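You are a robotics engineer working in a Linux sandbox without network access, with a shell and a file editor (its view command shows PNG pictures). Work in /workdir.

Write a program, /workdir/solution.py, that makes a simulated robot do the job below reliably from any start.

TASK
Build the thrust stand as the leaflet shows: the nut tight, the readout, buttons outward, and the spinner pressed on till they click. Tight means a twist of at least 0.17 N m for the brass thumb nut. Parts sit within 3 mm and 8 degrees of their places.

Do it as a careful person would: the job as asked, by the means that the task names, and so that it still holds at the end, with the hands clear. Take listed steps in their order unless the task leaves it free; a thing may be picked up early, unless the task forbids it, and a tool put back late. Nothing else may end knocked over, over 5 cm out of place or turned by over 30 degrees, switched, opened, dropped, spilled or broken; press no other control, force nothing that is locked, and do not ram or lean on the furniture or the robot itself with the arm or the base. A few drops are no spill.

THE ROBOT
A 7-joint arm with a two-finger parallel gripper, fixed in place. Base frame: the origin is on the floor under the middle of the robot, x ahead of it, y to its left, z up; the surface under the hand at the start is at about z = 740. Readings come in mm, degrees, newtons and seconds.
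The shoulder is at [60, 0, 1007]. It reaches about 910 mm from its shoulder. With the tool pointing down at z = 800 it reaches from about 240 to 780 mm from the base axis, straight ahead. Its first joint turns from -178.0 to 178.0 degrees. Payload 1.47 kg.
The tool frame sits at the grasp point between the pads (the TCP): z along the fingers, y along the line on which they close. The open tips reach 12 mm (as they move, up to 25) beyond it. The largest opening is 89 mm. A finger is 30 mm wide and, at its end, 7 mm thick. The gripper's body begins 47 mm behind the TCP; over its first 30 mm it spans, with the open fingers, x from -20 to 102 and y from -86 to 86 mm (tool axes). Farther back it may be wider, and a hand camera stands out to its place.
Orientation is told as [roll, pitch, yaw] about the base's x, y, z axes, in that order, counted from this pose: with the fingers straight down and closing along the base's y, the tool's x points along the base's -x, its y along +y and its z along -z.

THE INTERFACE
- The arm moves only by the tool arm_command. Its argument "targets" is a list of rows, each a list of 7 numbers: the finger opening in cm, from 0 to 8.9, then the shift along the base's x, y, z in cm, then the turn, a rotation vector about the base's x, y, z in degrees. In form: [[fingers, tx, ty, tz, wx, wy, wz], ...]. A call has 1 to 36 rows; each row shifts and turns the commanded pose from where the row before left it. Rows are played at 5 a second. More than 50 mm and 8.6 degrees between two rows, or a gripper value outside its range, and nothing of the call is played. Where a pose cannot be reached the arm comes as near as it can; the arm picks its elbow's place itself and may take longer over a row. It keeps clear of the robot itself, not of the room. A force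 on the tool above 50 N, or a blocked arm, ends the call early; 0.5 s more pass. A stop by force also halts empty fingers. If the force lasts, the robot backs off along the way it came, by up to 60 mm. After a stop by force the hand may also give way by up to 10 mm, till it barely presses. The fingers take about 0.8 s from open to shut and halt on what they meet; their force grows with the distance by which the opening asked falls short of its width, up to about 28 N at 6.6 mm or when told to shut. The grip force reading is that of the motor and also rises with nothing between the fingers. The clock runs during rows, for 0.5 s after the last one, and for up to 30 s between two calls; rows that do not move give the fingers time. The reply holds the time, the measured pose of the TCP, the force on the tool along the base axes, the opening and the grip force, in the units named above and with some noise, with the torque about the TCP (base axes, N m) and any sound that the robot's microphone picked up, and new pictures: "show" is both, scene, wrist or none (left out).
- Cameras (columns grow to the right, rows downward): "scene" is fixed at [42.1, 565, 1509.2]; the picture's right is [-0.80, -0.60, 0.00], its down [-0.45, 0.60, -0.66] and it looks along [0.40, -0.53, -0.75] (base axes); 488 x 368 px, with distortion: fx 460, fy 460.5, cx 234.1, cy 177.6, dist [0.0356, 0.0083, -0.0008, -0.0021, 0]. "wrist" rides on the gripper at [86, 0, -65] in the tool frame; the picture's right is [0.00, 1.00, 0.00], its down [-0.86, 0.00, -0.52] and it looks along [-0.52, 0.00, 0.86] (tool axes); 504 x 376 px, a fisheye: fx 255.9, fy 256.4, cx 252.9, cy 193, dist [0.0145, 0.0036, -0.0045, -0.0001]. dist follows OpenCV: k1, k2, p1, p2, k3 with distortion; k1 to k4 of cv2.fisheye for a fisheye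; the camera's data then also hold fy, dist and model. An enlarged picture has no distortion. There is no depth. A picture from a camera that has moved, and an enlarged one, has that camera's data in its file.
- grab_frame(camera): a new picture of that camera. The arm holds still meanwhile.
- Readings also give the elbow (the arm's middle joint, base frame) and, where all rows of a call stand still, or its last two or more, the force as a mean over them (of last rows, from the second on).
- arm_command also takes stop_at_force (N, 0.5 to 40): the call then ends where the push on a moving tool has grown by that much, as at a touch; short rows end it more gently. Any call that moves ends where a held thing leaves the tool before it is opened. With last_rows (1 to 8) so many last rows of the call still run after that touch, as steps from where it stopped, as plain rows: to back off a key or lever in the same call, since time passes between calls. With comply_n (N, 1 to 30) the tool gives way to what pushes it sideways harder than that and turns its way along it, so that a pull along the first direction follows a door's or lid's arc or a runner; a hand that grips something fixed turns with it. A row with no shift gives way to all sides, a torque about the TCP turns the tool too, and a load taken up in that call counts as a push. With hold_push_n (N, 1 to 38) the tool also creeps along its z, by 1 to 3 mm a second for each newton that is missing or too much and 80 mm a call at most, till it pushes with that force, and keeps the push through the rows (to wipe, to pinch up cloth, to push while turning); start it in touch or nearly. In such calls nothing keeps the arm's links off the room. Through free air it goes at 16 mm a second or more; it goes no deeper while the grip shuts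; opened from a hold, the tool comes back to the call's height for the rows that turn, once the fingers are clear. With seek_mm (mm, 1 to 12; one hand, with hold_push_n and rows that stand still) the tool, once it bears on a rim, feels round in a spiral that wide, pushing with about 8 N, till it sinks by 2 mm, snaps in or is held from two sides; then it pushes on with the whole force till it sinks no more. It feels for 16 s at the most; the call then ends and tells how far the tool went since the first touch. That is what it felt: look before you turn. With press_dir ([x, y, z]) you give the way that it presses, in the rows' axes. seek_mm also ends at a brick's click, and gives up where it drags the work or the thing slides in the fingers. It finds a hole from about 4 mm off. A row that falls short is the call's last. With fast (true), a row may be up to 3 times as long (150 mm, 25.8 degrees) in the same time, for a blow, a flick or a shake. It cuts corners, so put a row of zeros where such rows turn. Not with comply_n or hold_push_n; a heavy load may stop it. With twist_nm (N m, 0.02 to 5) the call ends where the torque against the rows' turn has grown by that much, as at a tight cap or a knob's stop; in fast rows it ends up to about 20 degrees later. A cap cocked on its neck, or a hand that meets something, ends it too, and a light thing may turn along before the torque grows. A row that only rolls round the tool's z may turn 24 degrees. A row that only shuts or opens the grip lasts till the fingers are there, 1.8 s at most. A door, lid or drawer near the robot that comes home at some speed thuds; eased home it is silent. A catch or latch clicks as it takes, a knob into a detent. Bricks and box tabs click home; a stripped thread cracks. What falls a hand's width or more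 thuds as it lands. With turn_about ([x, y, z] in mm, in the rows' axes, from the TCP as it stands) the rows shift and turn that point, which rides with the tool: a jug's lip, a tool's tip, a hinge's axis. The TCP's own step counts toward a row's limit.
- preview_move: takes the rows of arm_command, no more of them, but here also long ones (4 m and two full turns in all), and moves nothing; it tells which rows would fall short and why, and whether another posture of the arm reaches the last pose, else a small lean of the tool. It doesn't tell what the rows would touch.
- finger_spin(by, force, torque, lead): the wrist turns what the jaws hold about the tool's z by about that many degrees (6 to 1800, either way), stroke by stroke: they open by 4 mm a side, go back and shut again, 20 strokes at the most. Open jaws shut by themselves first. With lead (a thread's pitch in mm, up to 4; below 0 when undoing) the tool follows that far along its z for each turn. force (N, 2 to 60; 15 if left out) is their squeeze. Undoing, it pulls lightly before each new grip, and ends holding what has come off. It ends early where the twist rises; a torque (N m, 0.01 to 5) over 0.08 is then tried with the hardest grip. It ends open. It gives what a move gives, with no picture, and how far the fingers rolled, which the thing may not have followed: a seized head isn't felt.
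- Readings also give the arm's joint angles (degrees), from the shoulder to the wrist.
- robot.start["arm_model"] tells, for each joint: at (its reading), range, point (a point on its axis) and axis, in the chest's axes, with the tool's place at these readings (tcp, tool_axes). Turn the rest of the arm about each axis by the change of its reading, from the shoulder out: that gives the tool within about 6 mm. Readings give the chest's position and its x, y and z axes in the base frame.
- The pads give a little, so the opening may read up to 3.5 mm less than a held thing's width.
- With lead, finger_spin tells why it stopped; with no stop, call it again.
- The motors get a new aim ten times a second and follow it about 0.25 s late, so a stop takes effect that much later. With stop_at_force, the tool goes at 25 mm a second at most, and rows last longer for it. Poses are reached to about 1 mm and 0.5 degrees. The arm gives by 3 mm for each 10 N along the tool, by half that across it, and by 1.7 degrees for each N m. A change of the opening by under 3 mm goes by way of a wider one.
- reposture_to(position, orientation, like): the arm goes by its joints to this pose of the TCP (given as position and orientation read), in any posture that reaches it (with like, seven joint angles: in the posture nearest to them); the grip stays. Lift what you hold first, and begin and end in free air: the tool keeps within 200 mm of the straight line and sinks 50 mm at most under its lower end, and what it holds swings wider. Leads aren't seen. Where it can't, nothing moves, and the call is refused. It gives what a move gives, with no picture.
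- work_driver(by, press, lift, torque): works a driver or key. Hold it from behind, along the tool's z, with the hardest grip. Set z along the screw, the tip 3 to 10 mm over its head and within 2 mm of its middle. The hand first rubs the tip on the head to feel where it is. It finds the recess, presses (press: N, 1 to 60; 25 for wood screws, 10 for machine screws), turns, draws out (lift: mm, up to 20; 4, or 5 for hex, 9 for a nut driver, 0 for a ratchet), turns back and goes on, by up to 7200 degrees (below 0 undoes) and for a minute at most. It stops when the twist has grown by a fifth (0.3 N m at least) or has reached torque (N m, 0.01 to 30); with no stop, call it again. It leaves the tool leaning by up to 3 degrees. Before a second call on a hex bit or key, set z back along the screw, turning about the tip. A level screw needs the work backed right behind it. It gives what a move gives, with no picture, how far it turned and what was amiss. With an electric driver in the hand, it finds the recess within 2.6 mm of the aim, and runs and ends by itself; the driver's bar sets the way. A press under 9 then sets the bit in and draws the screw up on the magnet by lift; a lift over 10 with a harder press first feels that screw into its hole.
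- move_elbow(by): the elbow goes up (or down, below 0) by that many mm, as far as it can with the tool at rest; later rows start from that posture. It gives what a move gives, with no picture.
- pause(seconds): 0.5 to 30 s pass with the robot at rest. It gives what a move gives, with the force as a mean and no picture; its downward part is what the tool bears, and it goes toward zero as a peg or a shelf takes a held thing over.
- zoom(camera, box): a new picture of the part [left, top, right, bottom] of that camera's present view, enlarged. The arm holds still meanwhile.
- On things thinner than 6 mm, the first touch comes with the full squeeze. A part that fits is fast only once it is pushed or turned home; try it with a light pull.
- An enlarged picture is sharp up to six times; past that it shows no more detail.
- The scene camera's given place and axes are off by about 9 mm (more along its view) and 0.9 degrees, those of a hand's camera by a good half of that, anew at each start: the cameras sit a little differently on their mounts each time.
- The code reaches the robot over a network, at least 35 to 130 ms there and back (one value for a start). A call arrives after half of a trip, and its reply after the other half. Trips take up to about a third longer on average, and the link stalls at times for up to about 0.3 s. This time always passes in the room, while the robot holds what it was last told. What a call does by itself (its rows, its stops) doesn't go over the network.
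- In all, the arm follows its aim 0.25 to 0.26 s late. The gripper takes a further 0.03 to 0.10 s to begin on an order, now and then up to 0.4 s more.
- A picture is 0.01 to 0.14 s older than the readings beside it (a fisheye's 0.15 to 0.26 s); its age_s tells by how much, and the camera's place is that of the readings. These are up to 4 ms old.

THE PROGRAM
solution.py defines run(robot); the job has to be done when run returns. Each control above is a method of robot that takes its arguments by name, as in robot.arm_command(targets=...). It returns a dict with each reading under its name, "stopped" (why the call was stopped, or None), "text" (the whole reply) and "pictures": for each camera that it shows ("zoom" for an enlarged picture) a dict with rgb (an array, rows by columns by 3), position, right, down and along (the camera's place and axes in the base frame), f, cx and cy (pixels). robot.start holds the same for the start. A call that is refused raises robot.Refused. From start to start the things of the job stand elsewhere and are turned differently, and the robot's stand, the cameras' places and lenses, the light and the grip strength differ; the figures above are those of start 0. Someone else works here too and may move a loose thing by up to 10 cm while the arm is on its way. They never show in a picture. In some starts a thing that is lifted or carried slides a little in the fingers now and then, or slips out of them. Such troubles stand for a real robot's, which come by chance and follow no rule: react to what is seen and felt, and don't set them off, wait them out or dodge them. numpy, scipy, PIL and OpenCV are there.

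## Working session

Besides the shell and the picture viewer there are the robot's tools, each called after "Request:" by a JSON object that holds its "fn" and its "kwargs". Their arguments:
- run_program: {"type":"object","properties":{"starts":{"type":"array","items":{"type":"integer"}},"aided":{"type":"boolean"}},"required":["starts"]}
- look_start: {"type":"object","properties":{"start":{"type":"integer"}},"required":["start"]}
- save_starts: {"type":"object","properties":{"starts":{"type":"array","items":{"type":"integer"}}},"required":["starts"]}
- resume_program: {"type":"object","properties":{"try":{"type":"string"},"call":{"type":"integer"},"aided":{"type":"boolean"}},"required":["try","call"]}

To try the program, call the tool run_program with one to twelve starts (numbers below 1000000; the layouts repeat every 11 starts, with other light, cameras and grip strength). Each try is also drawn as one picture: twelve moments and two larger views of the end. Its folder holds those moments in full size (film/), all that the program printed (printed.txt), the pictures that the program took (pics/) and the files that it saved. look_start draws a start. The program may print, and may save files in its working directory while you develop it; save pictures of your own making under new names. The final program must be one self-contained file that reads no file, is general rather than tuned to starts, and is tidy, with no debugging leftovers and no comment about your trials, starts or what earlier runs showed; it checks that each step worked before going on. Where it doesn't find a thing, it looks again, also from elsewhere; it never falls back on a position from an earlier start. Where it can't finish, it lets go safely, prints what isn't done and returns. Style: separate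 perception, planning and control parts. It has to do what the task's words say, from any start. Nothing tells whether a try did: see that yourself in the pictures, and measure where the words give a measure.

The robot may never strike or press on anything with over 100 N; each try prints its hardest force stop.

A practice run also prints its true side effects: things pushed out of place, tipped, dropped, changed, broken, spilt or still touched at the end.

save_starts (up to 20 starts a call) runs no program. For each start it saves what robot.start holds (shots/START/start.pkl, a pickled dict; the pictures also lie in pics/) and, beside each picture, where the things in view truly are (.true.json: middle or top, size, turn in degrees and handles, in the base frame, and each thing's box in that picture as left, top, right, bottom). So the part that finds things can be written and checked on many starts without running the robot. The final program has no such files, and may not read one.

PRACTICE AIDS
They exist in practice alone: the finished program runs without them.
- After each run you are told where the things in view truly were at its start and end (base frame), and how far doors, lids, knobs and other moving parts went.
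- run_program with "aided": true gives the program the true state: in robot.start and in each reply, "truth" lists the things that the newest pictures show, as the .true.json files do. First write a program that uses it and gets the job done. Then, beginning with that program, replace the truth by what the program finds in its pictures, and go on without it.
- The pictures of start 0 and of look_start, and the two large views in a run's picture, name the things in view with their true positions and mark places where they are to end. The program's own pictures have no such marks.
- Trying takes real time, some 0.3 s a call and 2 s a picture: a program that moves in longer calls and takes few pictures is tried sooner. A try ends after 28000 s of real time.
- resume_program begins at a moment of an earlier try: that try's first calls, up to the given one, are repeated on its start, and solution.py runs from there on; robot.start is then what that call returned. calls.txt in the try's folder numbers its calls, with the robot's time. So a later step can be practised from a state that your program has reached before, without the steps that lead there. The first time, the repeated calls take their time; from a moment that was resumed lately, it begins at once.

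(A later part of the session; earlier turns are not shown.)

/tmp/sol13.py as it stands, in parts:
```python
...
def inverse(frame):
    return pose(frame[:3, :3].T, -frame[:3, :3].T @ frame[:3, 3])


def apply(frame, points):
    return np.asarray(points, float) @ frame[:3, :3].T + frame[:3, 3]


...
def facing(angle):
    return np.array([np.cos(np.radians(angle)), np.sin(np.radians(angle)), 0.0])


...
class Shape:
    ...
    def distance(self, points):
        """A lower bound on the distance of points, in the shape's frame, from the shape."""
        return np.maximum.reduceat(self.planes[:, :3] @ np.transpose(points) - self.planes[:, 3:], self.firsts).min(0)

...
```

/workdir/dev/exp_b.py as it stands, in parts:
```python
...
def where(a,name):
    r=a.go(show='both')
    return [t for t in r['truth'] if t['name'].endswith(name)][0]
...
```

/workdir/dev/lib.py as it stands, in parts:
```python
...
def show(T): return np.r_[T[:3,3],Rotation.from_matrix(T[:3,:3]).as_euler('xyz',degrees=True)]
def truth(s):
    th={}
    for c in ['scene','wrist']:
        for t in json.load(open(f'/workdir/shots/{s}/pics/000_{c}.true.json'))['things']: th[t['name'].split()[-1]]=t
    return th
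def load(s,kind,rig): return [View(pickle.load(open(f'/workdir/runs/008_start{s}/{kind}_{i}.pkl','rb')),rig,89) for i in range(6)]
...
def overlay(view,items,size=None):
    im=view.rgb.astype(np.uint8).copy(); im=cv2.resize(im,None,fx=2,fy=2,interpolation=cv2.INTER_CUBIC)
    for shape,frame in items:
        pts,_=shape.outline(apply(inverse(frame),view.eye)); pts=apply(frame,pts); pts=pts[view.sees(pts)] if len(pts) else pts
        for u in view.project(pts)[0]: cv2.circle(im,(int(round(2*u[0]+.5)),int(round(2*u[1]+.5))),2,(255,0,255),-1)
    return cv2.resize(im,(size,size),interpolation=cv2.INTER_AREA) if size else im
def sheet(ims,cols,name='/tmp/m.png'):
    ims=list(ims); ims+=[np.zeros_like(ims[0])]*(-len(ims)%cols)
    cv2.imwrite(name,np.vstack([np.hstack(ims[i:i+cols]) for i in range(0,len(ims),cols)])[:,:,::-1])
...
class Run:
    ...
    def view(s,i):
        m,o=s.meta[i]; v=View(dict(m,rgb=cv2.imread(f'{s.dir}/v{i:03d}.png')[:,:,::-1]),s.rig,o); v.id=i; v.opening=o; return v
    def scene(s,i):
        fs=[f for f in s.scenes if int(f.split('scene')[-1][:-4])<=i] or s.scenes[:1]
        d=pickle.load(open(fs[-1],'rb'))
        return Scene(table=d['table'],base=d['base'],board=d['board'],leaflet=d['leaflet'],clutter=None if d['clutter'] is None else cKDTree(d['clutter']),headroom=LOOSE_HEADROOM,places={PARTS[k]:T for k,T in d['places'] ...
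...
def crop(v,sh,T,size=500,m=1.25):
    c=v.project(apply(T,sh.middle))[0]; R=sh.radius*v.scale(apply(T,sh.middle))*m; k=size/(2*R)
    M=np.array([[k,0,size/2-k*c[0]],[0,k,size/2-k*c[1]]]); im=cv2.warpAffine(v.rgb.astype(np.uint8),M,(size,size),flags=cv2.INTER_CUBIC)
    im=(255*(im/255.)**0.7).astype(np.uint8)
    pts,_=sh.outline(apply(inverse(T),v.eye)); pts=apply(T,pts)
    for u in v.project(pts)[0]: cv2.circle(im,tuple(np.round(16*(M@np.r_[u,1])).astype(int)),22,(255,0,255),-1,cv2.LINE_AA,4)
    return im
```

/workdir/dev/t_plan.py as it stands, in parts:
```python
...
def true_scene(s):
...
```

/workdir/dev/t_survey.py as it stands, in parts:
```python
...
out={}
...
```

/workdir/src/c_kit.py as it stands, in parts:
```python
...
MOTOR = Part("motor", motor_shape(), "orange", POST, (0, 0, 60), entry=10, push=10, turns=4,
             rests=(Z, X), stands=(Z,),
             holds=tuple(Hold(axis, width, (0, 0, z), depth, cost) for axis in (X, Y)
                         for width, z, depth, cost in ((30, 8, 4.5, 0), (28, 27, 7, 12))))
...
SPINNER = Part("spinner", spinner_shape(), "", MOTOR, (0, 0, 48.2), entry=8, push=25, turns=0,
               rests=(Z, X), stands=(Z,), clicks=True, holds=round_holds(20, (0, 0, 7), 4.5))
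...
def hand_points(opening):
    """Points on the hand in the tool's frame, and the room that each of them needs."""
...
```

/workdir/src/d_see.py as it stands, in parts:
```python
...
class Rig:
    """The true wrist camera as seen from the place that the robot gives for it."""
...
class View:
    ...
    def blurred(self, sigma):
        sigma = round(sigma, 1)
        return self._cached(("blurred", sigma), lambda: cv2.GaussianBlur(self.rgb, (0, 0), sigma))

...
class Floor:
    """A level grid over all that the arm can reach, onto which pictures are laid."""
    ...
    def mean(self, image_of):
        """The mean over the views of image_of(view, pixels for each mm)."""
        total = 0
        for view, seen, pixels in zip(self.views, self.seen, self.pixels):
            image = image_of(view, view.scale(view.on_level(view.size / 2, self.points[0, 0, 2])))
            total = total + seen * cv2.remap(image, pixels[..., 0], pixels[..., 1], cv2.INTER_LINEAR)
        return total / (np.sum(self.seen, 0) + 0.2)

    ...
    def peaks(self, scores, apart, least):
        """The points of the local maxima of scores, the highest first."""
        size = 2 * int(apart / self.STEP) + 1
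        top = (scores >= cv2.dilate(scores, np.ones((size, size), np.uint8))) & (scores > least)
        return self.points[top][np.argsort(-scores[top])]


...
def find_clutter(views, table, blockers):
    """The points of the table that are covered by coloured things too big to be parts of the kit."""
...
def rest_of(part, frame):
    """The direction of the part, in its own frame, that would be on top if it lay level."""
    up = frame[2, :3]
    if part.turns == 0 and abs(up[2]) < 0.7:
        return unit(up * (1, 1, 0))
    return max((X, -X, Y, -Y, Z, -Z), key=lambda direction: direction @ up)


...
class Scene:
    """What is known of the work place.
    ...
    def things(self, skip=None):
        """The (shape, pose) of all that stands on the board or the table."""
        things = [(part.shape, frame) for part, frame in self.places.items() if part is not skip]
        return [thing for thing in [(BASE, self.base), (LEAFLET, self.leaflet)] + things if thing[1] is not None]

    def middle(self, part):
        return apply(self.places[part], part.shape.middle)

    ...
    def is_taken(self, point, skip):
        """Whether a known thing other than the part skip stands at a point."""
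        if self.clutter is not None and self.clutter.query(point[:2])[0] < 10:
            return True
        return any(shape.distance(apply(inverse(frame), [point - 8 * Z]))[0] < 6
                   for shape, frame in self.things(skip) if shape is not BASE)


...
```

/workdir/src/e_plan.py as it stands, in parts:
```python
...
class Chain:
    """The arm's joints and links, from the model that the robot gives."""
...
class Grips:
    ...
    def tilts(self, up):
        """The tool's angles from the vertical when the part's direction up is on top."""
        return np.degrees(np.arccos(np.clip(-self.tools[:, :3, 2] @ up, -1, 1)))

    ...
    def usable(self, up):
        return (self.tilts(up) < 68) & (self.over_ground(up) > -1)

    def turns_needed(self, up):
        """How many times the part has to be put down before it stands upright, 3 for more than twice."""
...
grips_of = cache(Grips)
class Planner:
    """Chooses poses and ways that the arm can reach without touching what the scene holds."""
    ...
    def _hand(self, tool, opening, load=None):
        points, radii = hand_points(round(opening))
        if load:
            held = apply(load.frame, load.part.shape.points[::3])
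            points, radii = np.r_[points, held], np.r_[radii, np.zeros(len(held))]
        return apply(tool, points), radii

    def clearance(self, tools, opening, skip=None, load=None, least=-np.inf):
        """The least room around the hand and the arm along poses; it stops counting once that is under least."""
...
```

View /tmp/m.png

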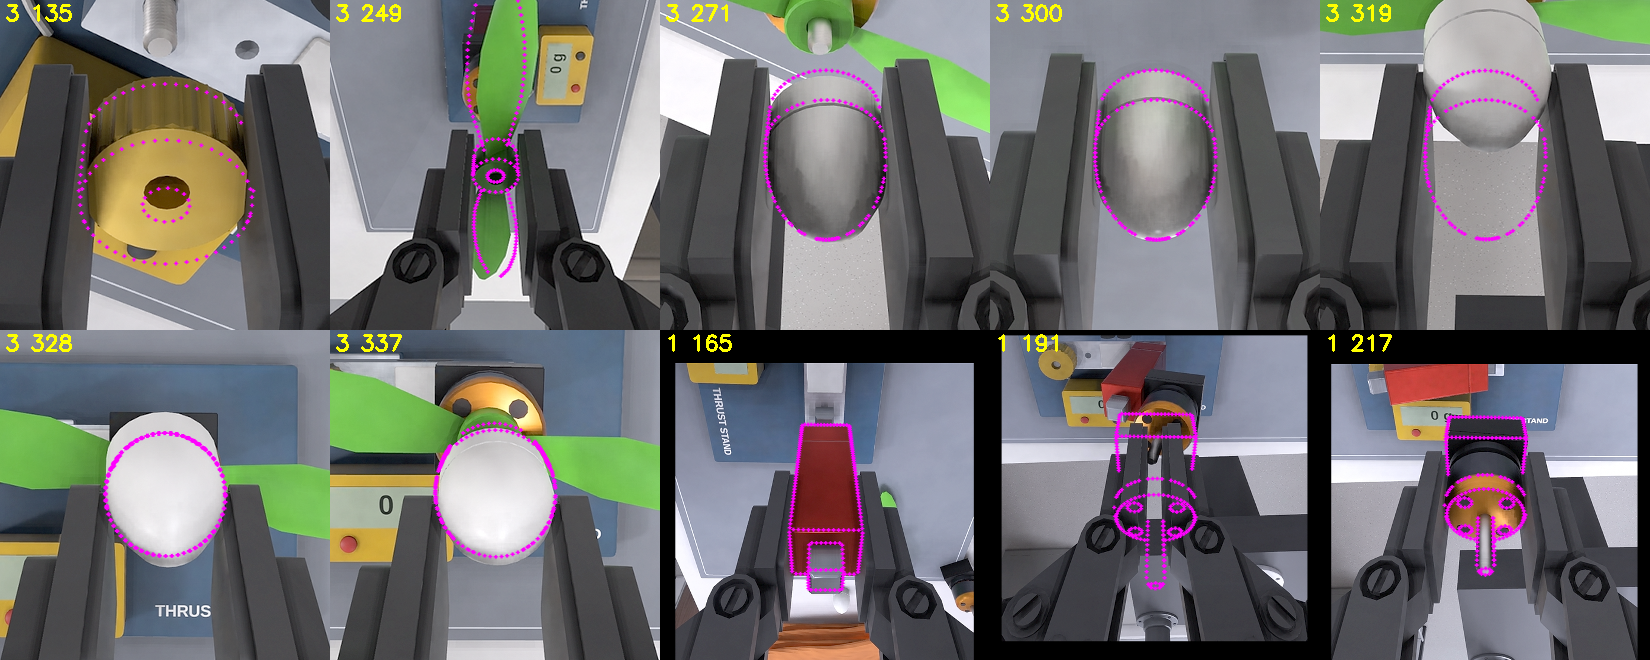

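```bash
cd /workdir; sed -n '/#300/,/#315/p' runs/015_start3/printed.txt | cut -c1-180; cat > /tmp/a.py <<'E'
exec(open('/workdir/dev/lib.py').read())
R=Run('015_start3'); print([i for i in sorted(R.meta) if 300<i<320])
sc=R.scene(310); T=sc.places[SPINNER]
sheet([crop(R.view(i),SPINNER.shape,T,400,2.4) for i in (308,310,313)],3)
E
OMP_NUM_THREADS=1 python3 /tmp/a.py
```

```text
[1556   887 #300]  held 300 0.62 0.59 shift [ 0.52 -0.22 -0.63] turn [ 0.06 -0.28  0.  ]
[1565   891 #302]    feel True  err [0. 0. 0.] F [-0.1, -1.3, 0.8] T [-0.01, 0.0, -0.04] w 19.6 off [  32.31 -174.78 -157.67]
[1584   905 #310] inspect spinner True [609.9  29.5 747.5  -0.    0.  -27.5] [0.63 0.61] [308, 310] 
[1584   905 #310] move spinner FIT 20 38.0 tilt 0 0 at [ 0.  0. 27.]
[1593   911 #313]  confirm True [609.9  29.6 747.4  -0.    0.  -27.4] [0.63 0.62 0.59]
[1597   915 #314]    feel False  err [-0.64  0.47  0.28] F [-0.2, -0.4, -0.1] T [0.02, 0.01, -0.01] w 38.5 
[1599   916 #315]    shut 19.9 27.9 [-0.8, -0.3, 0.0]
[308, 310, 313, 318, 319]
```

View /tmp/m.png

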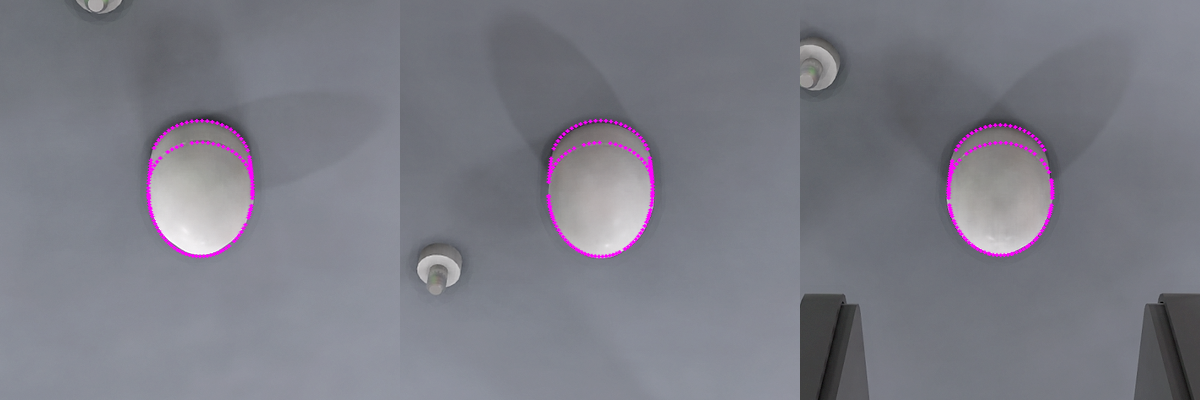

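```bash
cd /workdir; cat > /tmp/a.py <<'E'
exec(open('/workdir/dev/lib.py').read())
R=Run('015_start3')
sheet([R.view(i).rgb.astype(np.uint8) for i in (310,313,3,sorted(R.meta)[3],sorted(R.meta)[5],318)],3)
v=R.view(310); 
for s in range(11):
    print(s,[t['name'] for t in truth(s).values()])
E
OMP_NUM_THREADS=1 python3 /tmp/a.py 2>&1 | tail -12 | cut -c1-260
```

```text
Traceback (most recent call last):
  File "/tmp/a.py", line 3, in <module>
    sheet([R.view(i).rgb.astype(np.uint8) for i in (310,313,3,sorted(R.meta)[3],sorted(R.meta)[5],318)],3)
           ~~~~~~^^^
  File "<string>", line 28, in view
KeyError: 3
```

View /workdir/runs/015_start3/film.png

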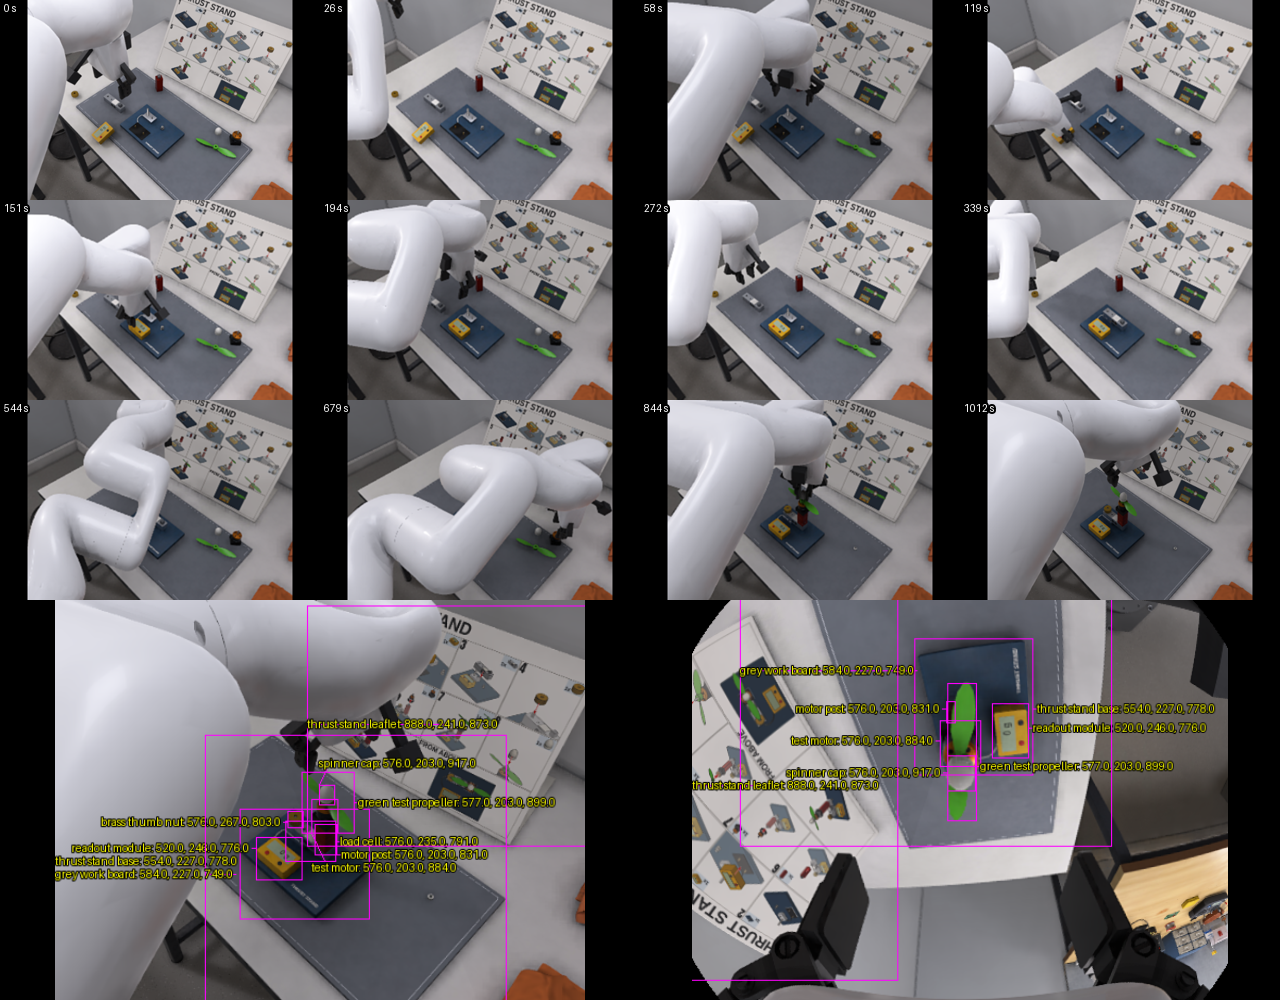

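```bash
cd /workdir; cat dev/t_plan.py; cat > /tmp/a.py <<'E'
exec(open('/workdir/dev/lib.py').read()); exec(open('/workdir/src/e_plan.py').read())
R=Run('015_start1'); sc=R.scene(249)
st=pickle.load(open('shots/1/start.pkl','rb')); ch=Chain(st); pl=Planner(ch,sc)
for p,T in sc.places.items(): print(p.name,show(T),'in base',apply(inverse(sc.base),sc.middle(p)))
print([p.name for p in sc.fitted], show(sc.base))
T=sc.places[MOTOR]; print((inverse(sc.base)@T)[:3,:4])
g=grips_of(MOTOR); up=T[2,:3]; us=g.usable(up); print(us.sum(), g.turns_needed(rest_of(MOTOR,T)))
res=[]
for i in np.where(us)[0]:
    tool=T@g.tools[i]
    own=MOTOR.shape.distance(apply(g.tools[i],hand_points(round(g.widths[i]+1))[0])).min()
    res.append((sc.clearance(*pl._hand(tool,g.widths[i]+6),MOTOR),own,g.tilts(up)[i],g.tilts(Z)[i],g.widths[i]))
res=np.array(res); res=res[res[:,1]>=0]; print(res[np.argsort(-res[:,0])][:12])
sheet([overlay(R.view(i),[(MOTOR.shape,T)],500) for i in (247,249)],2)
E
OMP_NUM_THREADS=1 python3 /tmp/a.py
```

```text
exec(open('/workdir/dev/lib.py').read())
exec(open('/workdir/src/e_plan.py').read())
cal=pickle.load(open('/workdir/dev/cals.pkl','rb'))
def true_scene(s):
    th=truth(s); corr,base,board,leaf=cal[s]; scene=Scene(base,board,leaf,headroom=LOOSE_HEADROOM)
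    for part in STEPS:
        t=th[KEY[part.name]]; up=Z
        if t['tilt']>60: up=X if part is POST else Y
        T=resting(part.shape,up,t['yaw'],(*t['centre'][:2],t['foot_top_z'][0]+(4 if 5<t['tilt']<60 else 0)))
        if up is not Z:
            T=min((resting(part.shape,up,y,(*t['centre'][:2],t['foot_top_z'][0])) for y in range(0,360,5)),key=lambda T:-T[:3,2]@(np.array([-1,-.3,0]) if part is POST else X))
        scene.places[part]=T
    return scene
def describe(pl,part,m):
    T=pl.scene.places[part]; a,b=T@m.grip,m.goal@m.grip
    return f"{part.name:11s} {'FIT ' if m.fits else 'down'} w{m.width:.0f}/{m.opening:.0f} r{np.linalg.norm(a[:2,3]-[60,0]):.0f} tilt {angle_between(a[:3,2],-Z):.0f}->{angle_between(b[:3,2],-Z):.0f} up {m.goal[2,:3].round(0)} q {pl.chain.solve(a).round(0)} -> {pl.chain.solve(b).round(0)}"
if __name__=='__main__':
  for s in [int(a) for a in sys.argv[1:]] or range(11):
    st=pickle.load(open(f'/workdir/shots/{s}/start.pkl','rb')); chain=Chain(st); scene=true_scene(s); pl=Planner(chain,scene)
    print('start',s)
    for part in STEPS:
        for k in range(4):
            t0=time.time(); m=pl.next_move(part,[])
            if m is None: print('  NONE',part.name,round(time.time()-t0,1)); scene.places[part]=scene.seats(part)[0]; break
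            t1=time.time(); T=scene.places[part]
            r=pl.route(shifted(T@m.grip,Z*LIFT),shifted(m.goal@m.grip,Z*(part.entry+20)),m.width,Load(part,inverse(m.grip),m.width))
            if not m.fits or k or t1-t0>3 or r is None or m.opening<m.width+13: print('  ',describe(pl,part,m),round(t1-t0,1),None if r is None else len(r),round(time.time()-t1,1))
            scene.places[part]=m.goal
            if m.fits: break
propeller [611.2   -1.96 752.34   0.    -0.   102.94] in base [180.37  89.53   9.1 ]
motor post [550.03 156.99 795.97  -0.     0.    -2.49] in base [23.68 22.77 82.24]
readout [495.1  202.99 766.14   0.    -0.   -92.83] in base [-20.34 -33.76  28.16]
thumb nut [551.88 220.7  796.15  -0.    -0.    -0.22] in base [-40.05  22.36  55.42]
load cell [551.23 188.86 775.81  -0.     0.   -92.  ] in base [-8.21 22.84 42.67]
spinner [ 561.55 -117.55  743.45  -11.07   10.01   -0.53] in base [295.21  46.05   7.16]
motor [ 550.26   75.76  763.51  176.86  -87.15 -167.1 ] in base [110.56  -1.5   13.89]
['readout', 'load cell', 'thumb nut', 'motor post'] [528.12 181.46 748.23  -0.    -0.   -92.03]
[[  0.01  -0.98   0.2  104.85]
 [ -0.05  -0.2   -0.98  25.88]
 [  1.     0.    -0.05  15.28]]
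649 1
[[ 1.35  0.5   4.65 97.5  28.  ]
 [ 1.35  0.5   4.65 97.5  28.  ]
 [ 1.32  0.5   4.65 97.5  28.  ]
 [ 1.32  0.5   4.65 97.5  28.  ]
 [ 1.31  0.5   4.65 97.5  28.  ]
 [ 1.31  0.5   4.65 97.5  28.  ]
 [ 1.28  0.5   2.85 90.   28.  ]
 [ 1.28  0.5   2.85 90.   28.  ]
 [ 1.26  0.5   2.85 90.   28.  ]
 [ 1.26  0.5   2.85 90.   28.  ]
 [ 1.21  0.5   2.85 90.   28.  ]
 [ 1.21  0.5   2.85 90.   28.  ]]
```

View /tmp/m.png

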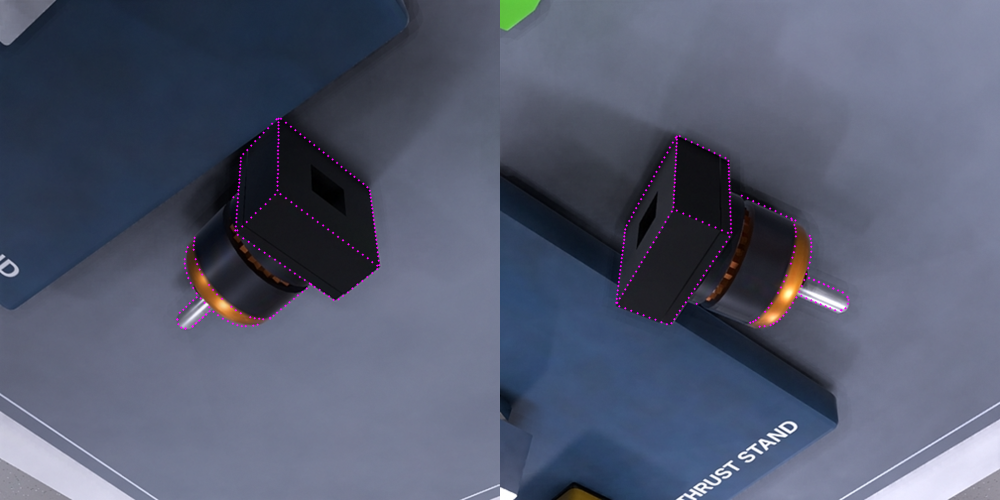

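```bash
cd /workdir; for r in 013_start0 015_start4 015_start3 015_start1; do echo == $r; grep -E "move |start off|  feel True| push | seek |snap|pop|PRESS|inspect spinner" runs/$r/printed.txt | sed -E 's/err \[[^]]*\] //; s/T \[[^]]*\] //; s/^\[[^#]*#/#/' | cut -c1-110 | awk '/move /{p=($0~/spinner|cell|propeller|motor F/)} p' | head -60; done
```

```text
== 013_start0
#96] move load cell FIT 22 40.0 tilt 14 0 at [-24.   0.  30.]
#113]    start off [ 0.48 -0.54 37.59] [ -4.   7.  28. 131.  -7.  43. -62.]
#114]    feel True  F [2.1, 0.0, -0.7] w 22.2 off [-0.36 -0.04 11.19]
#116]    push None {'rows': 10, 'comply_n': 1.5} F [0.7, 0.8, 4.0] w 22.2 off [-0.27  0.06 -0.01]
#118]    push None  F [1.9, -1.6, 3.9] w 22.2 off [-0.21  0.06 -0.01]
#208] move motor FIT 30 48.0 tilt 0 0 at [ 0.  0. 28.]
#225]    start off [ 0.26  0.18 14.12] [ 13.  -3.   2. 132.   1.  51. -75.]
#226]    feel True  F [0.4, 0.1, 0.5] w 30.2 off [-0.24 -0.62  2.02]
#228]    push None {'rows': 10, 'comply_n': 1.5} F [1.4, -0.4, 6.0] w 30.2 off [-0.08 -0.43  1.92]
#229]    feel True  F [1.4, -0.1, 0.4] w 30.2 off [-1.23 -0.23  2.22]
#231]    push None {'rows': 10, 'comply_n': 1.5} F [0.4, -0.8, 4.9] w 30.2 off [-0.69 -0.28  1.83]
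#232]    feel True  F [1.0, -0.7, 1.1] w 30.2 off [-1.39 -0.18  2.03]
#234]    push None {'rows': 10, 'comply_n': 1.5} F [0.5, 0.7, 4.9] w 30.2 off [-0.54 -0.33  1.74]
#235]    feel True  F [1.4, -0.4, 1.2] w 30.2 off [-1.64 -0.73  2.13]
#237]    push None {'rows': 10, 'comply_n': 1.5} F [2.9, 0.3, 5.0] w 30.2 off [-0.94 -1.13  1.84]
#245]    start off [ 0.23  0.53 14.42] [ 13.  -3.   3. 132.  -0.  51. -74.]
#246]    feel True  F [0.4, -0.1, -0.4] w 30.2 off [ 1.23  1.13 11.72]
#248]    push None {'seek_mm': 4} F [-1.1, 0.3, 4.8] w 30.2 off [ 1.47  0.88 11.62]
#249]    feel True  F [0.5, -0.5, -0.2] w 30.2 off [ 1.02  0.58 11.02]
#256]    start off [ 0.38 -0.37 13.22] [ 13.  -3.   3. 132.   0.  51. -75.]
#257]    feel True  F [-0.1, 1.0, 0.4] w 30.2 off [ 0.48 -0.17  2.02]
#259]    push None {'rows': 10, 'comply_n': 1.5} F [0.9, -0.4, 3.1] w 30.2 off [-0.22 -0.02  2.03]
#260]    feel True  F [0.8, -0.3, 1.3] w 30.2 off [-1.32  0.08  2.23]
#262]    push None {'rows': 10, 'comply_n': 1.5} F [2.1, 0.1, 4.5] w 30.2 off [-0.81  0.07  1.73]
#263]    feel True  F [1.2, 0.1, 1.8] w 30.2 off [-1.51  0.03  2.03]
#265]    push None {'rows': 10, 'comply_n': 1.5} F [2.1, 0.1, 5.3] w 30.2 off [-1.56  0.02  1.93]
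#266]    feel True  F [1.5, 0.0, 1.5] w 30.2 off [-1.81  0.18  2.03]
#268]    push None {'rows': 10, 'comply_n': 1.5} F [1.0, 0.5, 5.2] w 30.2 off [-0.71 -0.03  1.64]
#275]    feel True  F [0.7, 0.4, 0.6] w 30.2 off [   5.45  223.88 -105.68]
#284] move motor FIT 30 48.0 tilt 0 0 at [ 0.  0. 28.]
#307] move motor FIT 30 48.0 tilt 0 0 at [ 0.  0. 28.]
#318]    start off [-0.5   0.16 13.58] [ 30.  -3. -14. 132.  -1.  51.  16.]
#319]    feel True  F [0.0, -0.8, 0.7] w 29.8 off [-0.2  -0.34  0.28]
#321]    push None  F [-1.6, 0.0, 5.1] w 29.8 off [0.15 0.31 0.19]
#337] inspect spinner True [481.2 -99.  748.3  -0.   -0.   -1.4] [0.53 0.73] [335, 337] 
#337] move propeller FIT 14.8 32.8 tilt 0 0 at [ 0.  0. 28.]
#353]    start off [-0.5   0.81 23.31] [ 28.  -7. -12. 128.  -2.  59. -73.]
#354]    feel True  F [-0.4, 0.0, 0.2] w 14.8 off [-0.6   0.71 -0.09]
#356]    push None  F [-0.2, 1.2, 3.8] w 14.8 off [-0.24  0.06 -0.09]
#367] inspect spinner True [480.8 -98.5 747.9   0.    0.   -1.5] [0.62 0.68] [365, 367] 
#367] move spinner FIT 20 38.0 tilt 0 0 at [ 0.  0. 27.]
#384] inspect spinner False [480.8 -98.5 747.7   0.    0.   -1.5] False False 
#401] inspect spinner True [498.8 -21.9 747.6   0.    0.    0.1] [0.55 0.55] [398, 401] 
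#401] move spinner FIT 20 38.0 tilt 0 0 at [ 0.  0. 27.]
#414]    start off [-0.37  0.22 12.51] [ 32.  -6. -16. 128.  -2.  58.  46.]
#415]    feel True  F [-0.7, -0.2, 1.9] w 19.4 off [-0.37  0.62  1.81]
#416]    note  snap [31.7, -4.8, -16.2, 129.1, -1.2, 54.9, 46.0] 19.4
#417]    push None {'rows': 10, 'comply_n': 1.5} F [0.9, -0.6, 10.4] w 19.4 off [ 1.03  0.37 -3.6 ]
#419]    push None  F [0.0, 2.2, 13.7] w 19.4 off [ 1.55 -0.09 -3.8 ]
#427] inspect spinner True [473.5 114.5 904.4  -0.    0.   30.2] [0.67 0.71] [425, 427] [0.74 1.37 0.  ]
#427] PRESS HOME
#430]    feel True  F [-0.6, 0.0, 1.9] w 0.0 
#432]    push None {'rows': 10} F [-0.7, -0.4, 17.8] w 0.0 
#439] inspect spinner True [473.6 115.1 904.4  -0.    0.   30.6] [0.71 0.65] [437, 439] [0.22 1.38 0.  ]
#439] PRESS HOME
#442]    feel True  F [-0.7, -0.5, 0.1] w 0.0 
#444]    push None {'rows': 10} F [1.9, 0.6, 17.2] w 0.0 
#451] inspect spinner True [473.9 115.3 904.4  -0.    0.   31. ] [0.7  0.66] [449, 451] [0.22 1.36 0.  ]
#451] PRESS HOME
#454]    feel True  F [-0.7, 0.2, -0.1] w 0.1 
== 015_start4
#70] move load cell FIT 22 40.0 tilt 0 0 at [20.  0. 30.]
#80]    start off [ 0.64  0.15 37.38] [ 38.  17.  -9. 118.   4.  46. -62.]
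#81]    feel True  F [0.2, -0.6, 0.2] w 21.8 off [ 0.9   0.81 32.66]
#83]    push None (9.0, 16) F [0.3, 0.9, 1.7] w 21.8 off [-0.77  0.5  29.71]
#84]    seek None  F [0.9, 0.4, 1.3] w 21.8 off [-0.56 -0.68 15.48]
#86]    push None (9.0,) F [2.5, 1.6, 0.9] w 21.8 off [-0.21 -0.34 14.65]
#89]    start off [-0.58 -0.15 37.84] [ 36.  17.  -7. 117.   3.  46. -62.]
#90]    feel True  F [1.2, -0.8, -1.3] w 21.8 off [-0.29 -0.36 24.74]
#92]    push None (9.0, 14) F [2.3, 1.1, -0.5] w 21.8 off [-0.29 -0.51  0.31]
#168] move motor FIT 30 48.0 tilt 0 0 at [ 0.  0. 28.]
#179]    start off [-0.78 -0.09 13.71] [ 16.  11.  12. 116.  -3.  53. -58.]
#180]    feel True  F [0.6, 0.1, 0.6] w 30.2 off [ 0.07  0.11 -0.19]
#191] move propeller FIT 14.8 32.8 tilt 0 0 at [ 0.  0. 27.]
#201]    start off [ 0.17 -0.11 24.31] [ 18.   8.  11. 112.  -2.  61. -59.]
#202]    feel True  F [0.6, 0.4, 0.3] w 15.0 off [-0.18 -0.51  0.31]
#213] inspect spinner True [473.5 370.  747.4  -0.   -0.    0.7] [0.62 0.61] [211, 213] 
#213] move spinner FIT 20 38.0 tilt 0 0 at [ 0.  0. 27.]
#223]    start off [ 0.    0.27 12.48] [ 12.   8.  17. 112.  -2.  61.   1.]
#224]    feel True  F [0.5, -0.9, 0.9] w 20.4 off [0.67 0.05 0.58]
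#225]    note  snap [11.8, 8.7, 17.0, 113.9, -3.3, 56.4, 2.1] 20.4
#226]    push None (25,) F [1.8, 1.2, 2.6] w 20.4 off [-0.19 -0.72 -2.62]
#227]    note  pop [11.9, 8.8, 17.0, 113.5, -3.1, 58.4, 2.1] 29.4
#233] inspect spinner True [503.8 235.8 905.6  -0.   -0.  -61.2] [0.67 0.75] [231, 233] [0.63 1.7  0.  ]
#233] PRESS HOME
#236]    feel True  F [-0.3, 0.2, 1.1] w 0.0 
#237]    note  snap [6.9, 7.4, 21.9, 111.5, -3.4, 59.9, -58.1] 0.0
#238]    push None (35, 10) F [0.6, -0.1, 3.7] w 0.0 
#244] inspect spinner True [504.2 236.6 904.3  -0.   -0.  -60.8] [0.73 0.65] [242, 244] [0.37 0.44 0.  ]
== 015_start3
#65] move load cell FIT 22 40.0 tilt 0 0 at [-24.   0.  30.]
#88] move load cell FIT 22 40.0 tilt 0 0 at [-24.   0.  30.]
#102] move load cell FIT 22 40.0 tilt 0 0 at [-24.   0.  30.]
#112]    start off [ 0.85  0.03 38.44] [ 12.  29.  17. 100. -10.  52. -58.]
#113]    feel True  F [0.0, 0.1, -1.2] w 22.0 off [ 0.65 -0.27 31.94]
#115]    push None (9.0, 16) F [1.6, 1.6, 0.0] w 22.0 off [-0.11 -0.07  0.16]
#216] move motor FIT 30 48.0 tilt 0 0 at [ 0.  0. 28.]
#226]    start off [ 0.25  0.28 15.94] [ 43.  21. -24. 103.  10.  58.  14.]
#227]    feel True  F [0.1, 0.3, -0.5] w 30.0 off [0.55 0.43 9.34]
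#229]    push None (9.0, 9) F [0.6, 0.4, 2.6] w 30.0 off [-1.4  -0.28 -0.16]
#240] move propeller FIT 14.8 32.8 tilt 0 0 at [ 0.  0. 27.]
#251]    feel True  F [-0.4, -0.1, 0.2] w 14.9 
#262] inspect spinner True [699.4  79.2 747.8   0.    0.   -0.8] [0.7  0.61] [259, 262] 
#262] move spinner FIT 20 38.0 tilt 0 0 at [ 0.  0. 27.]
#272]    start off [ 0.71 -0.12 12.63] [ 36.  18. -17.  99.   6.  64. -13.]
#273]    feel True  F [-0.3, -0.4, 0.4] w 19.4 off [1.51 0.58 6.33]
#275]    push None (9.0, 8) F [0.0, 0.2, 2.0] w 19.4 off [0.96 0.41 6.42]
#276]    seek None  F [-0.3, 1.2, 8.6] w 20.0 off [ 2.43 -2.18  6.22]
#278]    push None (9.0,) F [0.3, 0.4, 0.2] w 19.6 off [ 1.56 -2.86  6.13]
#281]    start off [-0.41  0.33 13.42] [ 35.  18. -15.  99.   5.  64. -13.]
#282]    feel True  F [1.4, 1.0, 0.9] w 19.6 off [0.59 0.83 6.02]
#284]    push None (9.0, 8) F [1.1, 0.9, 0.1] w 19.6 off [-0.21  0.03  6.02]
#285]    seek None  F [-0.7, 0.4, 8.7] w 19.6 off [1.29 0.5  5.51]
#287]    push None (9.0,) F [0.4, 0.1, 0.4] w 19.6 off [-0.45  0.4   6.02]
#290]    start off [-0.34  0.35 13.22] [ 33.  17. -13.  99.   4.  64. -12.]
#291]    feel True  F [-0.5, 0.1, 0.4] w 19.6 off [-0.04  0.35  5.82]
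#293]    push None (9.0, 7) F [0.8, 0.4, 2.6] w 19.6 off [0.36 0.45 5.82]
#294]    seek None  F [-0.7, -1.4, 8.7] w 19.6 off [3.31 5.08 5.91]
#296]    push None (9.0,) F [0.2, 0.1, 1.0] w 19.6 off [1.76 4.95 6.12]
#302]    feel True  F [-0.1, -1.3, 0.8] w 19.6 off [  32.31 -174.78 -157.67]
#310] inspect spinner True [609.9  29.5 747.5  -0.    0.  -27.5] [0.63 0.61] [308, 310] 
#310] move spinner FIT 20 38.0 tilt 0 0 at [ 0.  0. 27.]
#320]    start off [ 0.21  0.13 13.51] [ 42.  -0. -19. 134. -33.  21.  51.]
#321]    feel True  F [0.4, 0.7, 1.5] w 19.1 off [-0.09 -0.17 11.21]
#323]    push None (9.0, 9) F [0.2, -0.4, 0.8] w 19.1 off [-0.61 -0.26  5.3 ]
#324]    seek None  F [-1.0, -0.8, 7.6] w 19.1 off [2.77 1.97 5.25]
#326]    push None (9.0,) F [-1.4, -0.1, 2.4] w 19.1 off [1.32 0.66 5.14]
#329]    start off [ 0.13  0.45 11.72] [ 40.   2. -16. 127. -14.  33.  33.]
#330]    feel True  F [-0.6, -0.1, 1.2] w 19.1 off [0.93 0.25 6.46]
#332]    push None (9.0, 8) F [0.3, 0.3, 2.5] w 19.1 off [0.5  0.2  6.24]
#333]    seek None  F [-0.9, -0.2, 8.3] w 19.1 off [2.34 0.61 5.06]
#335]    push None (9.0,) F [-0.2, 0.5, 2.4] w 19.1 off [0.37 0.16 6.23]
#338]    start off [-0.09  0.18 12.61] [ 39.   1. -14. 128. -18.  30.  37.]
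#339]    feel True  F [0.0, -0.3, 0.4] w 19.1 off [0.48 0.54 3.9 ]
#341]    push None (9.0, 7) F [-0.1, -0.1, 2.5] w 19.1 off [ 0.96 -0.06  3.49]
#342]    note  snap [38.6, 2.7, -15.0, 131.5, -24.1, 22.8, 42.8] 18.7
#343]    push None (25,) F [0.9, 0.8, 3.5] w 18.3 off [ 0.2   0.04 -4.44]
#350] inspect spinner True [576.9 203.8 904.4  -0.    0.    0.7] [0.66 0.76] [348, 350] [1.07 0.8  0.  ]
== 015_start1
#65] move load cell FIT 22 40.0 tilt 14 0 at [-24.   0.  30.]
#75]    start off [ 0.07  0.17 37.29] [ 13.  22.  12. 110.  -6.  48. -60.]
#76]    feel True  F [0.1, -0.3, 1.0] w 21.9 off [ 0.56  0.37 -0.21]
#182] move motor FIT 30 48.0 tilt 0 0 at [ 0.  0. 28.]
#192]    start off [-0.15  1.81 14.44] [ 22.  12.  -5. 114.   2.  54.  19.]
#193]    feel True  F [0.0, -0.7, 1.0] w 5.0 off [-0.15  0.61  7.74]
#208] move motor FIT 28 46.0 tilt 0 0 at [ 0.  0. 45.]
#218]    start off [ 0.99  1.56 13.73] [ 26.  12.  -9. 111.   2.  57.  18.]
```

```bash
cd /workdir; cat dev/t_survey.py; cat > /tmp/a.py <<'E'
exec(open('/workdir/dev/lib.py').read())
cal=pickle.load(open('/workdir/dev/cals.pkl','rb'))
def bumps(self,radius):
    size=2*round(0.4*radius)+1
    body=cv2.morphologyEx(self.blurred(0.7).min(2),cv2.MORPH_OPEN,cv2.getStructuringElement(cv2.MORPH_ELLIPSE,(size,size)))
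    reach=round(1.7*radius); dips=[]
    for angle in range(0,360,45):
        ray=cv2.line(np.zeros((2*reach+1,)*2,np.uint8),(reach,reach),np.round(reach*(1+facing(angle)[:2])).astype(int).tolist(),1)
        dips.append(cv2.erode(body,ray))
    return cv2.GaussianBlur(np.sqrt((body-np.max(dips,0))/(body+20)),(0,0),0.5*radius)
def test(vs,sc,true):
    fl=Floor(vs,760,sc.things()[:2]); t=time.time()
    s=fl.mean(lambda v,scale:bumps(v,10*scale))
    pk=fl.peaks(s,20,0.03); out=[]
    for p in pk:
        if sc.is_taken(p,SPINNER): continue
        i=np.argmin(np.linalg.norm(fl.points-p,axis=2)); out.append((round(float(s.ravel()[i]),2),'*' if np.linalg.norm(p[:2]-true[:2])<15 else p[:2].astype(int).tolist()))
    print(out[:6],round(time.time()-t,1))
exec(open('/workdir/src/e_plan.py').read())
src=open('/workdir/dev/t_plan.py').read(); exec(src[src.index('def true_scene'):src.index('def describe')].replace('Scene(base,board,leaf,','Scene(base=base,board=board,leaflet=leaf,'))
for s in range(11):
    sc=true_scene(s); rig=Rig(cal[s][0]); vs=load(s,'wide',rig); sc.clutter=find_clutter(vs,740,sc.things()[:2]); print(s,end=' ')
    test(vs,sc,np.array(truth(s)['cap']['centre']))
for s in (1,2,3,4):
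    R=Run(f'015_start{s}'); sc=R.scene(0); ids=sorted(R.meta); vs=[R.view(i) for i in ids[:11]]; print('R',s,end=' ')
    test(vs,sc,np.array(truth(s)['cap']['centre']))
E
OMP_NUM_THREADS=1 python3 /tmp/a.py
```

```text
exec(open('/workdir/dev/lib.py').read())
LEAF={0:(763,102,-93),1:(880,131,-98),2:(892,254,-93),3:(888,241,-83),4:(812,337,-88),5:(832,98,-97),7:(926,170,-88),9:(852,76,-89),10:(749,-15,-89)}
out={}
for s in [int(a) for a in sys.argv[1:]] or range(11):
    th=truth(s); rig=Rig(); wide=load(s,'wide',rig); vs=load(s,'base',rig); b=th['base']; t0=time.time()
    base=find_base(wide,740); t1=time.time()
    e0=show(base)-[*b['centre'][:2],748,0,0,b['yaw']]
    base=calibrate(rig,base,vs); t2=time.time()
    print(s,e0,(show(base)-[*b['centre'][:2],748,0,0,b['yaw']])[[0,1,2,5]],show(rig.correction),np.array([quality(BASE,base,[v]) for v in vs]))
    board=find_board(wide,base); t3=time.time(); leaf=find_leaflet(wide,base); t4=time.time()
    print('   board',show(inverse(base)@board)[[0,1,5]],'leaf',None if leaf is None else np.r_[apply(leaf,[0,96.5,0])[:2],show(leaf)[5],quality(LEAFLET,leaf,wide,blur=1.5)],LEAF.get(s),np.diff([t0,t1,t2,t3,t4]))
    out[s]=(rig.correction,base,board,leaf)
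pickle.dump(out,open('/workdir/dev/cals.pkl','wb'))
0 [(0.39, '*'), (0.13, [695, -220]), (0.12, [235, 225]), (0.11, [350, 25]), (0.11, [240, 135]), (0.1, [660, 30])] 0.7
1 [(0.23, [530, -280]), (0.23, [530, -255]), (0.22, [450, -240]), (0.2, '*'), (0.17, [455, -270]), (0.12, [795, -165])] 0.6
2 [(0.28, '*'), (0.12, [855, -110]), (0.12, [785, 135]), (0.12, [785, 170]), (0.12, [795, -115]), (0.09, [800, 365])] 0.6
3 [(0.45, '*'), (0.18, [170, -40]), (0.12, [315, -75]), (0.12, [855, -110]), (0.11, [360, 15]), (0.1, [795, -115])] 0.6
4 [(0.34, '*'), (0.23, [480, -210]), (0.13, [715, 260]), (0.11, [715, 210]), (0.11, [170, 5]), (0.07, [330, 610])] 0.6
5 [(0.38, '*'), (0.23, [480, -305]), (0.21, [395, -280]), (0.15, [805, -210]), (0.11, [725, 35]), (0.11, [720, 5])] 0.7
6 [(0.32, '*'), (0.23, [125, -15]), (0.1, [900, 210]), (0.09, [410, 250]), (0.07, [445, -80]), (0.07, [445, -55])] 0.7
7 [(0.16, '*'), (0.14, [905, -160]), (0.13, [325, -110]), (0.12, [930, -160]), (0.1, [830, 85]), (0.08, [420, -110])] 0.8
8 [(0.43, '*'), (0.19, [350, -295]), (0.09, [270, 145]), (0.09, [230, 130]), (0.08, [215, 165]), (0.06, [415, 355])] 0.6
9 [(0.35, [525, 350]), (0.25, '*'), (0.16, [455, -420]), (0.07, [595, -535]), (0.07, [380, 390]), (0.06, [370, 250])] 0.7
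10 [(0.41, [315, 375]), (0.12, [695, -270]), (0.11, '*'), (0.1, [255, 220]), (0.07, [655, -140]), (0.06, [600, 515])] 0.7
R 1 [(0.19, [105, -40]), (0.19, '*'), (0.1, [435, 705]), (0.09, [440, 680]), (0.09, [215, 185]), (0.08, [270, 165])] 1.0
R 2 [(0.24, '*'), (0.12, [225, 75]), (0.1, [220, 190]), (0.1, [670, 890]), (0.09, [280, -130]), (0.09, [300, 650])] 1.1
R 3 [(0.45, '*'), (0.16, [125, -10]), (0.15, [550, 360]), (0.1, [220, 195]), (0.1, [340, 820]), (0.1, [375, -115])] 1.4
R 4 [(0.35, '*'), (0.17, [105, -45]), (0.11, [485, 435]), (0.09, [365, 710]), (0.08, [585, 860]), (0.07, [265, -95])] 1.0
```

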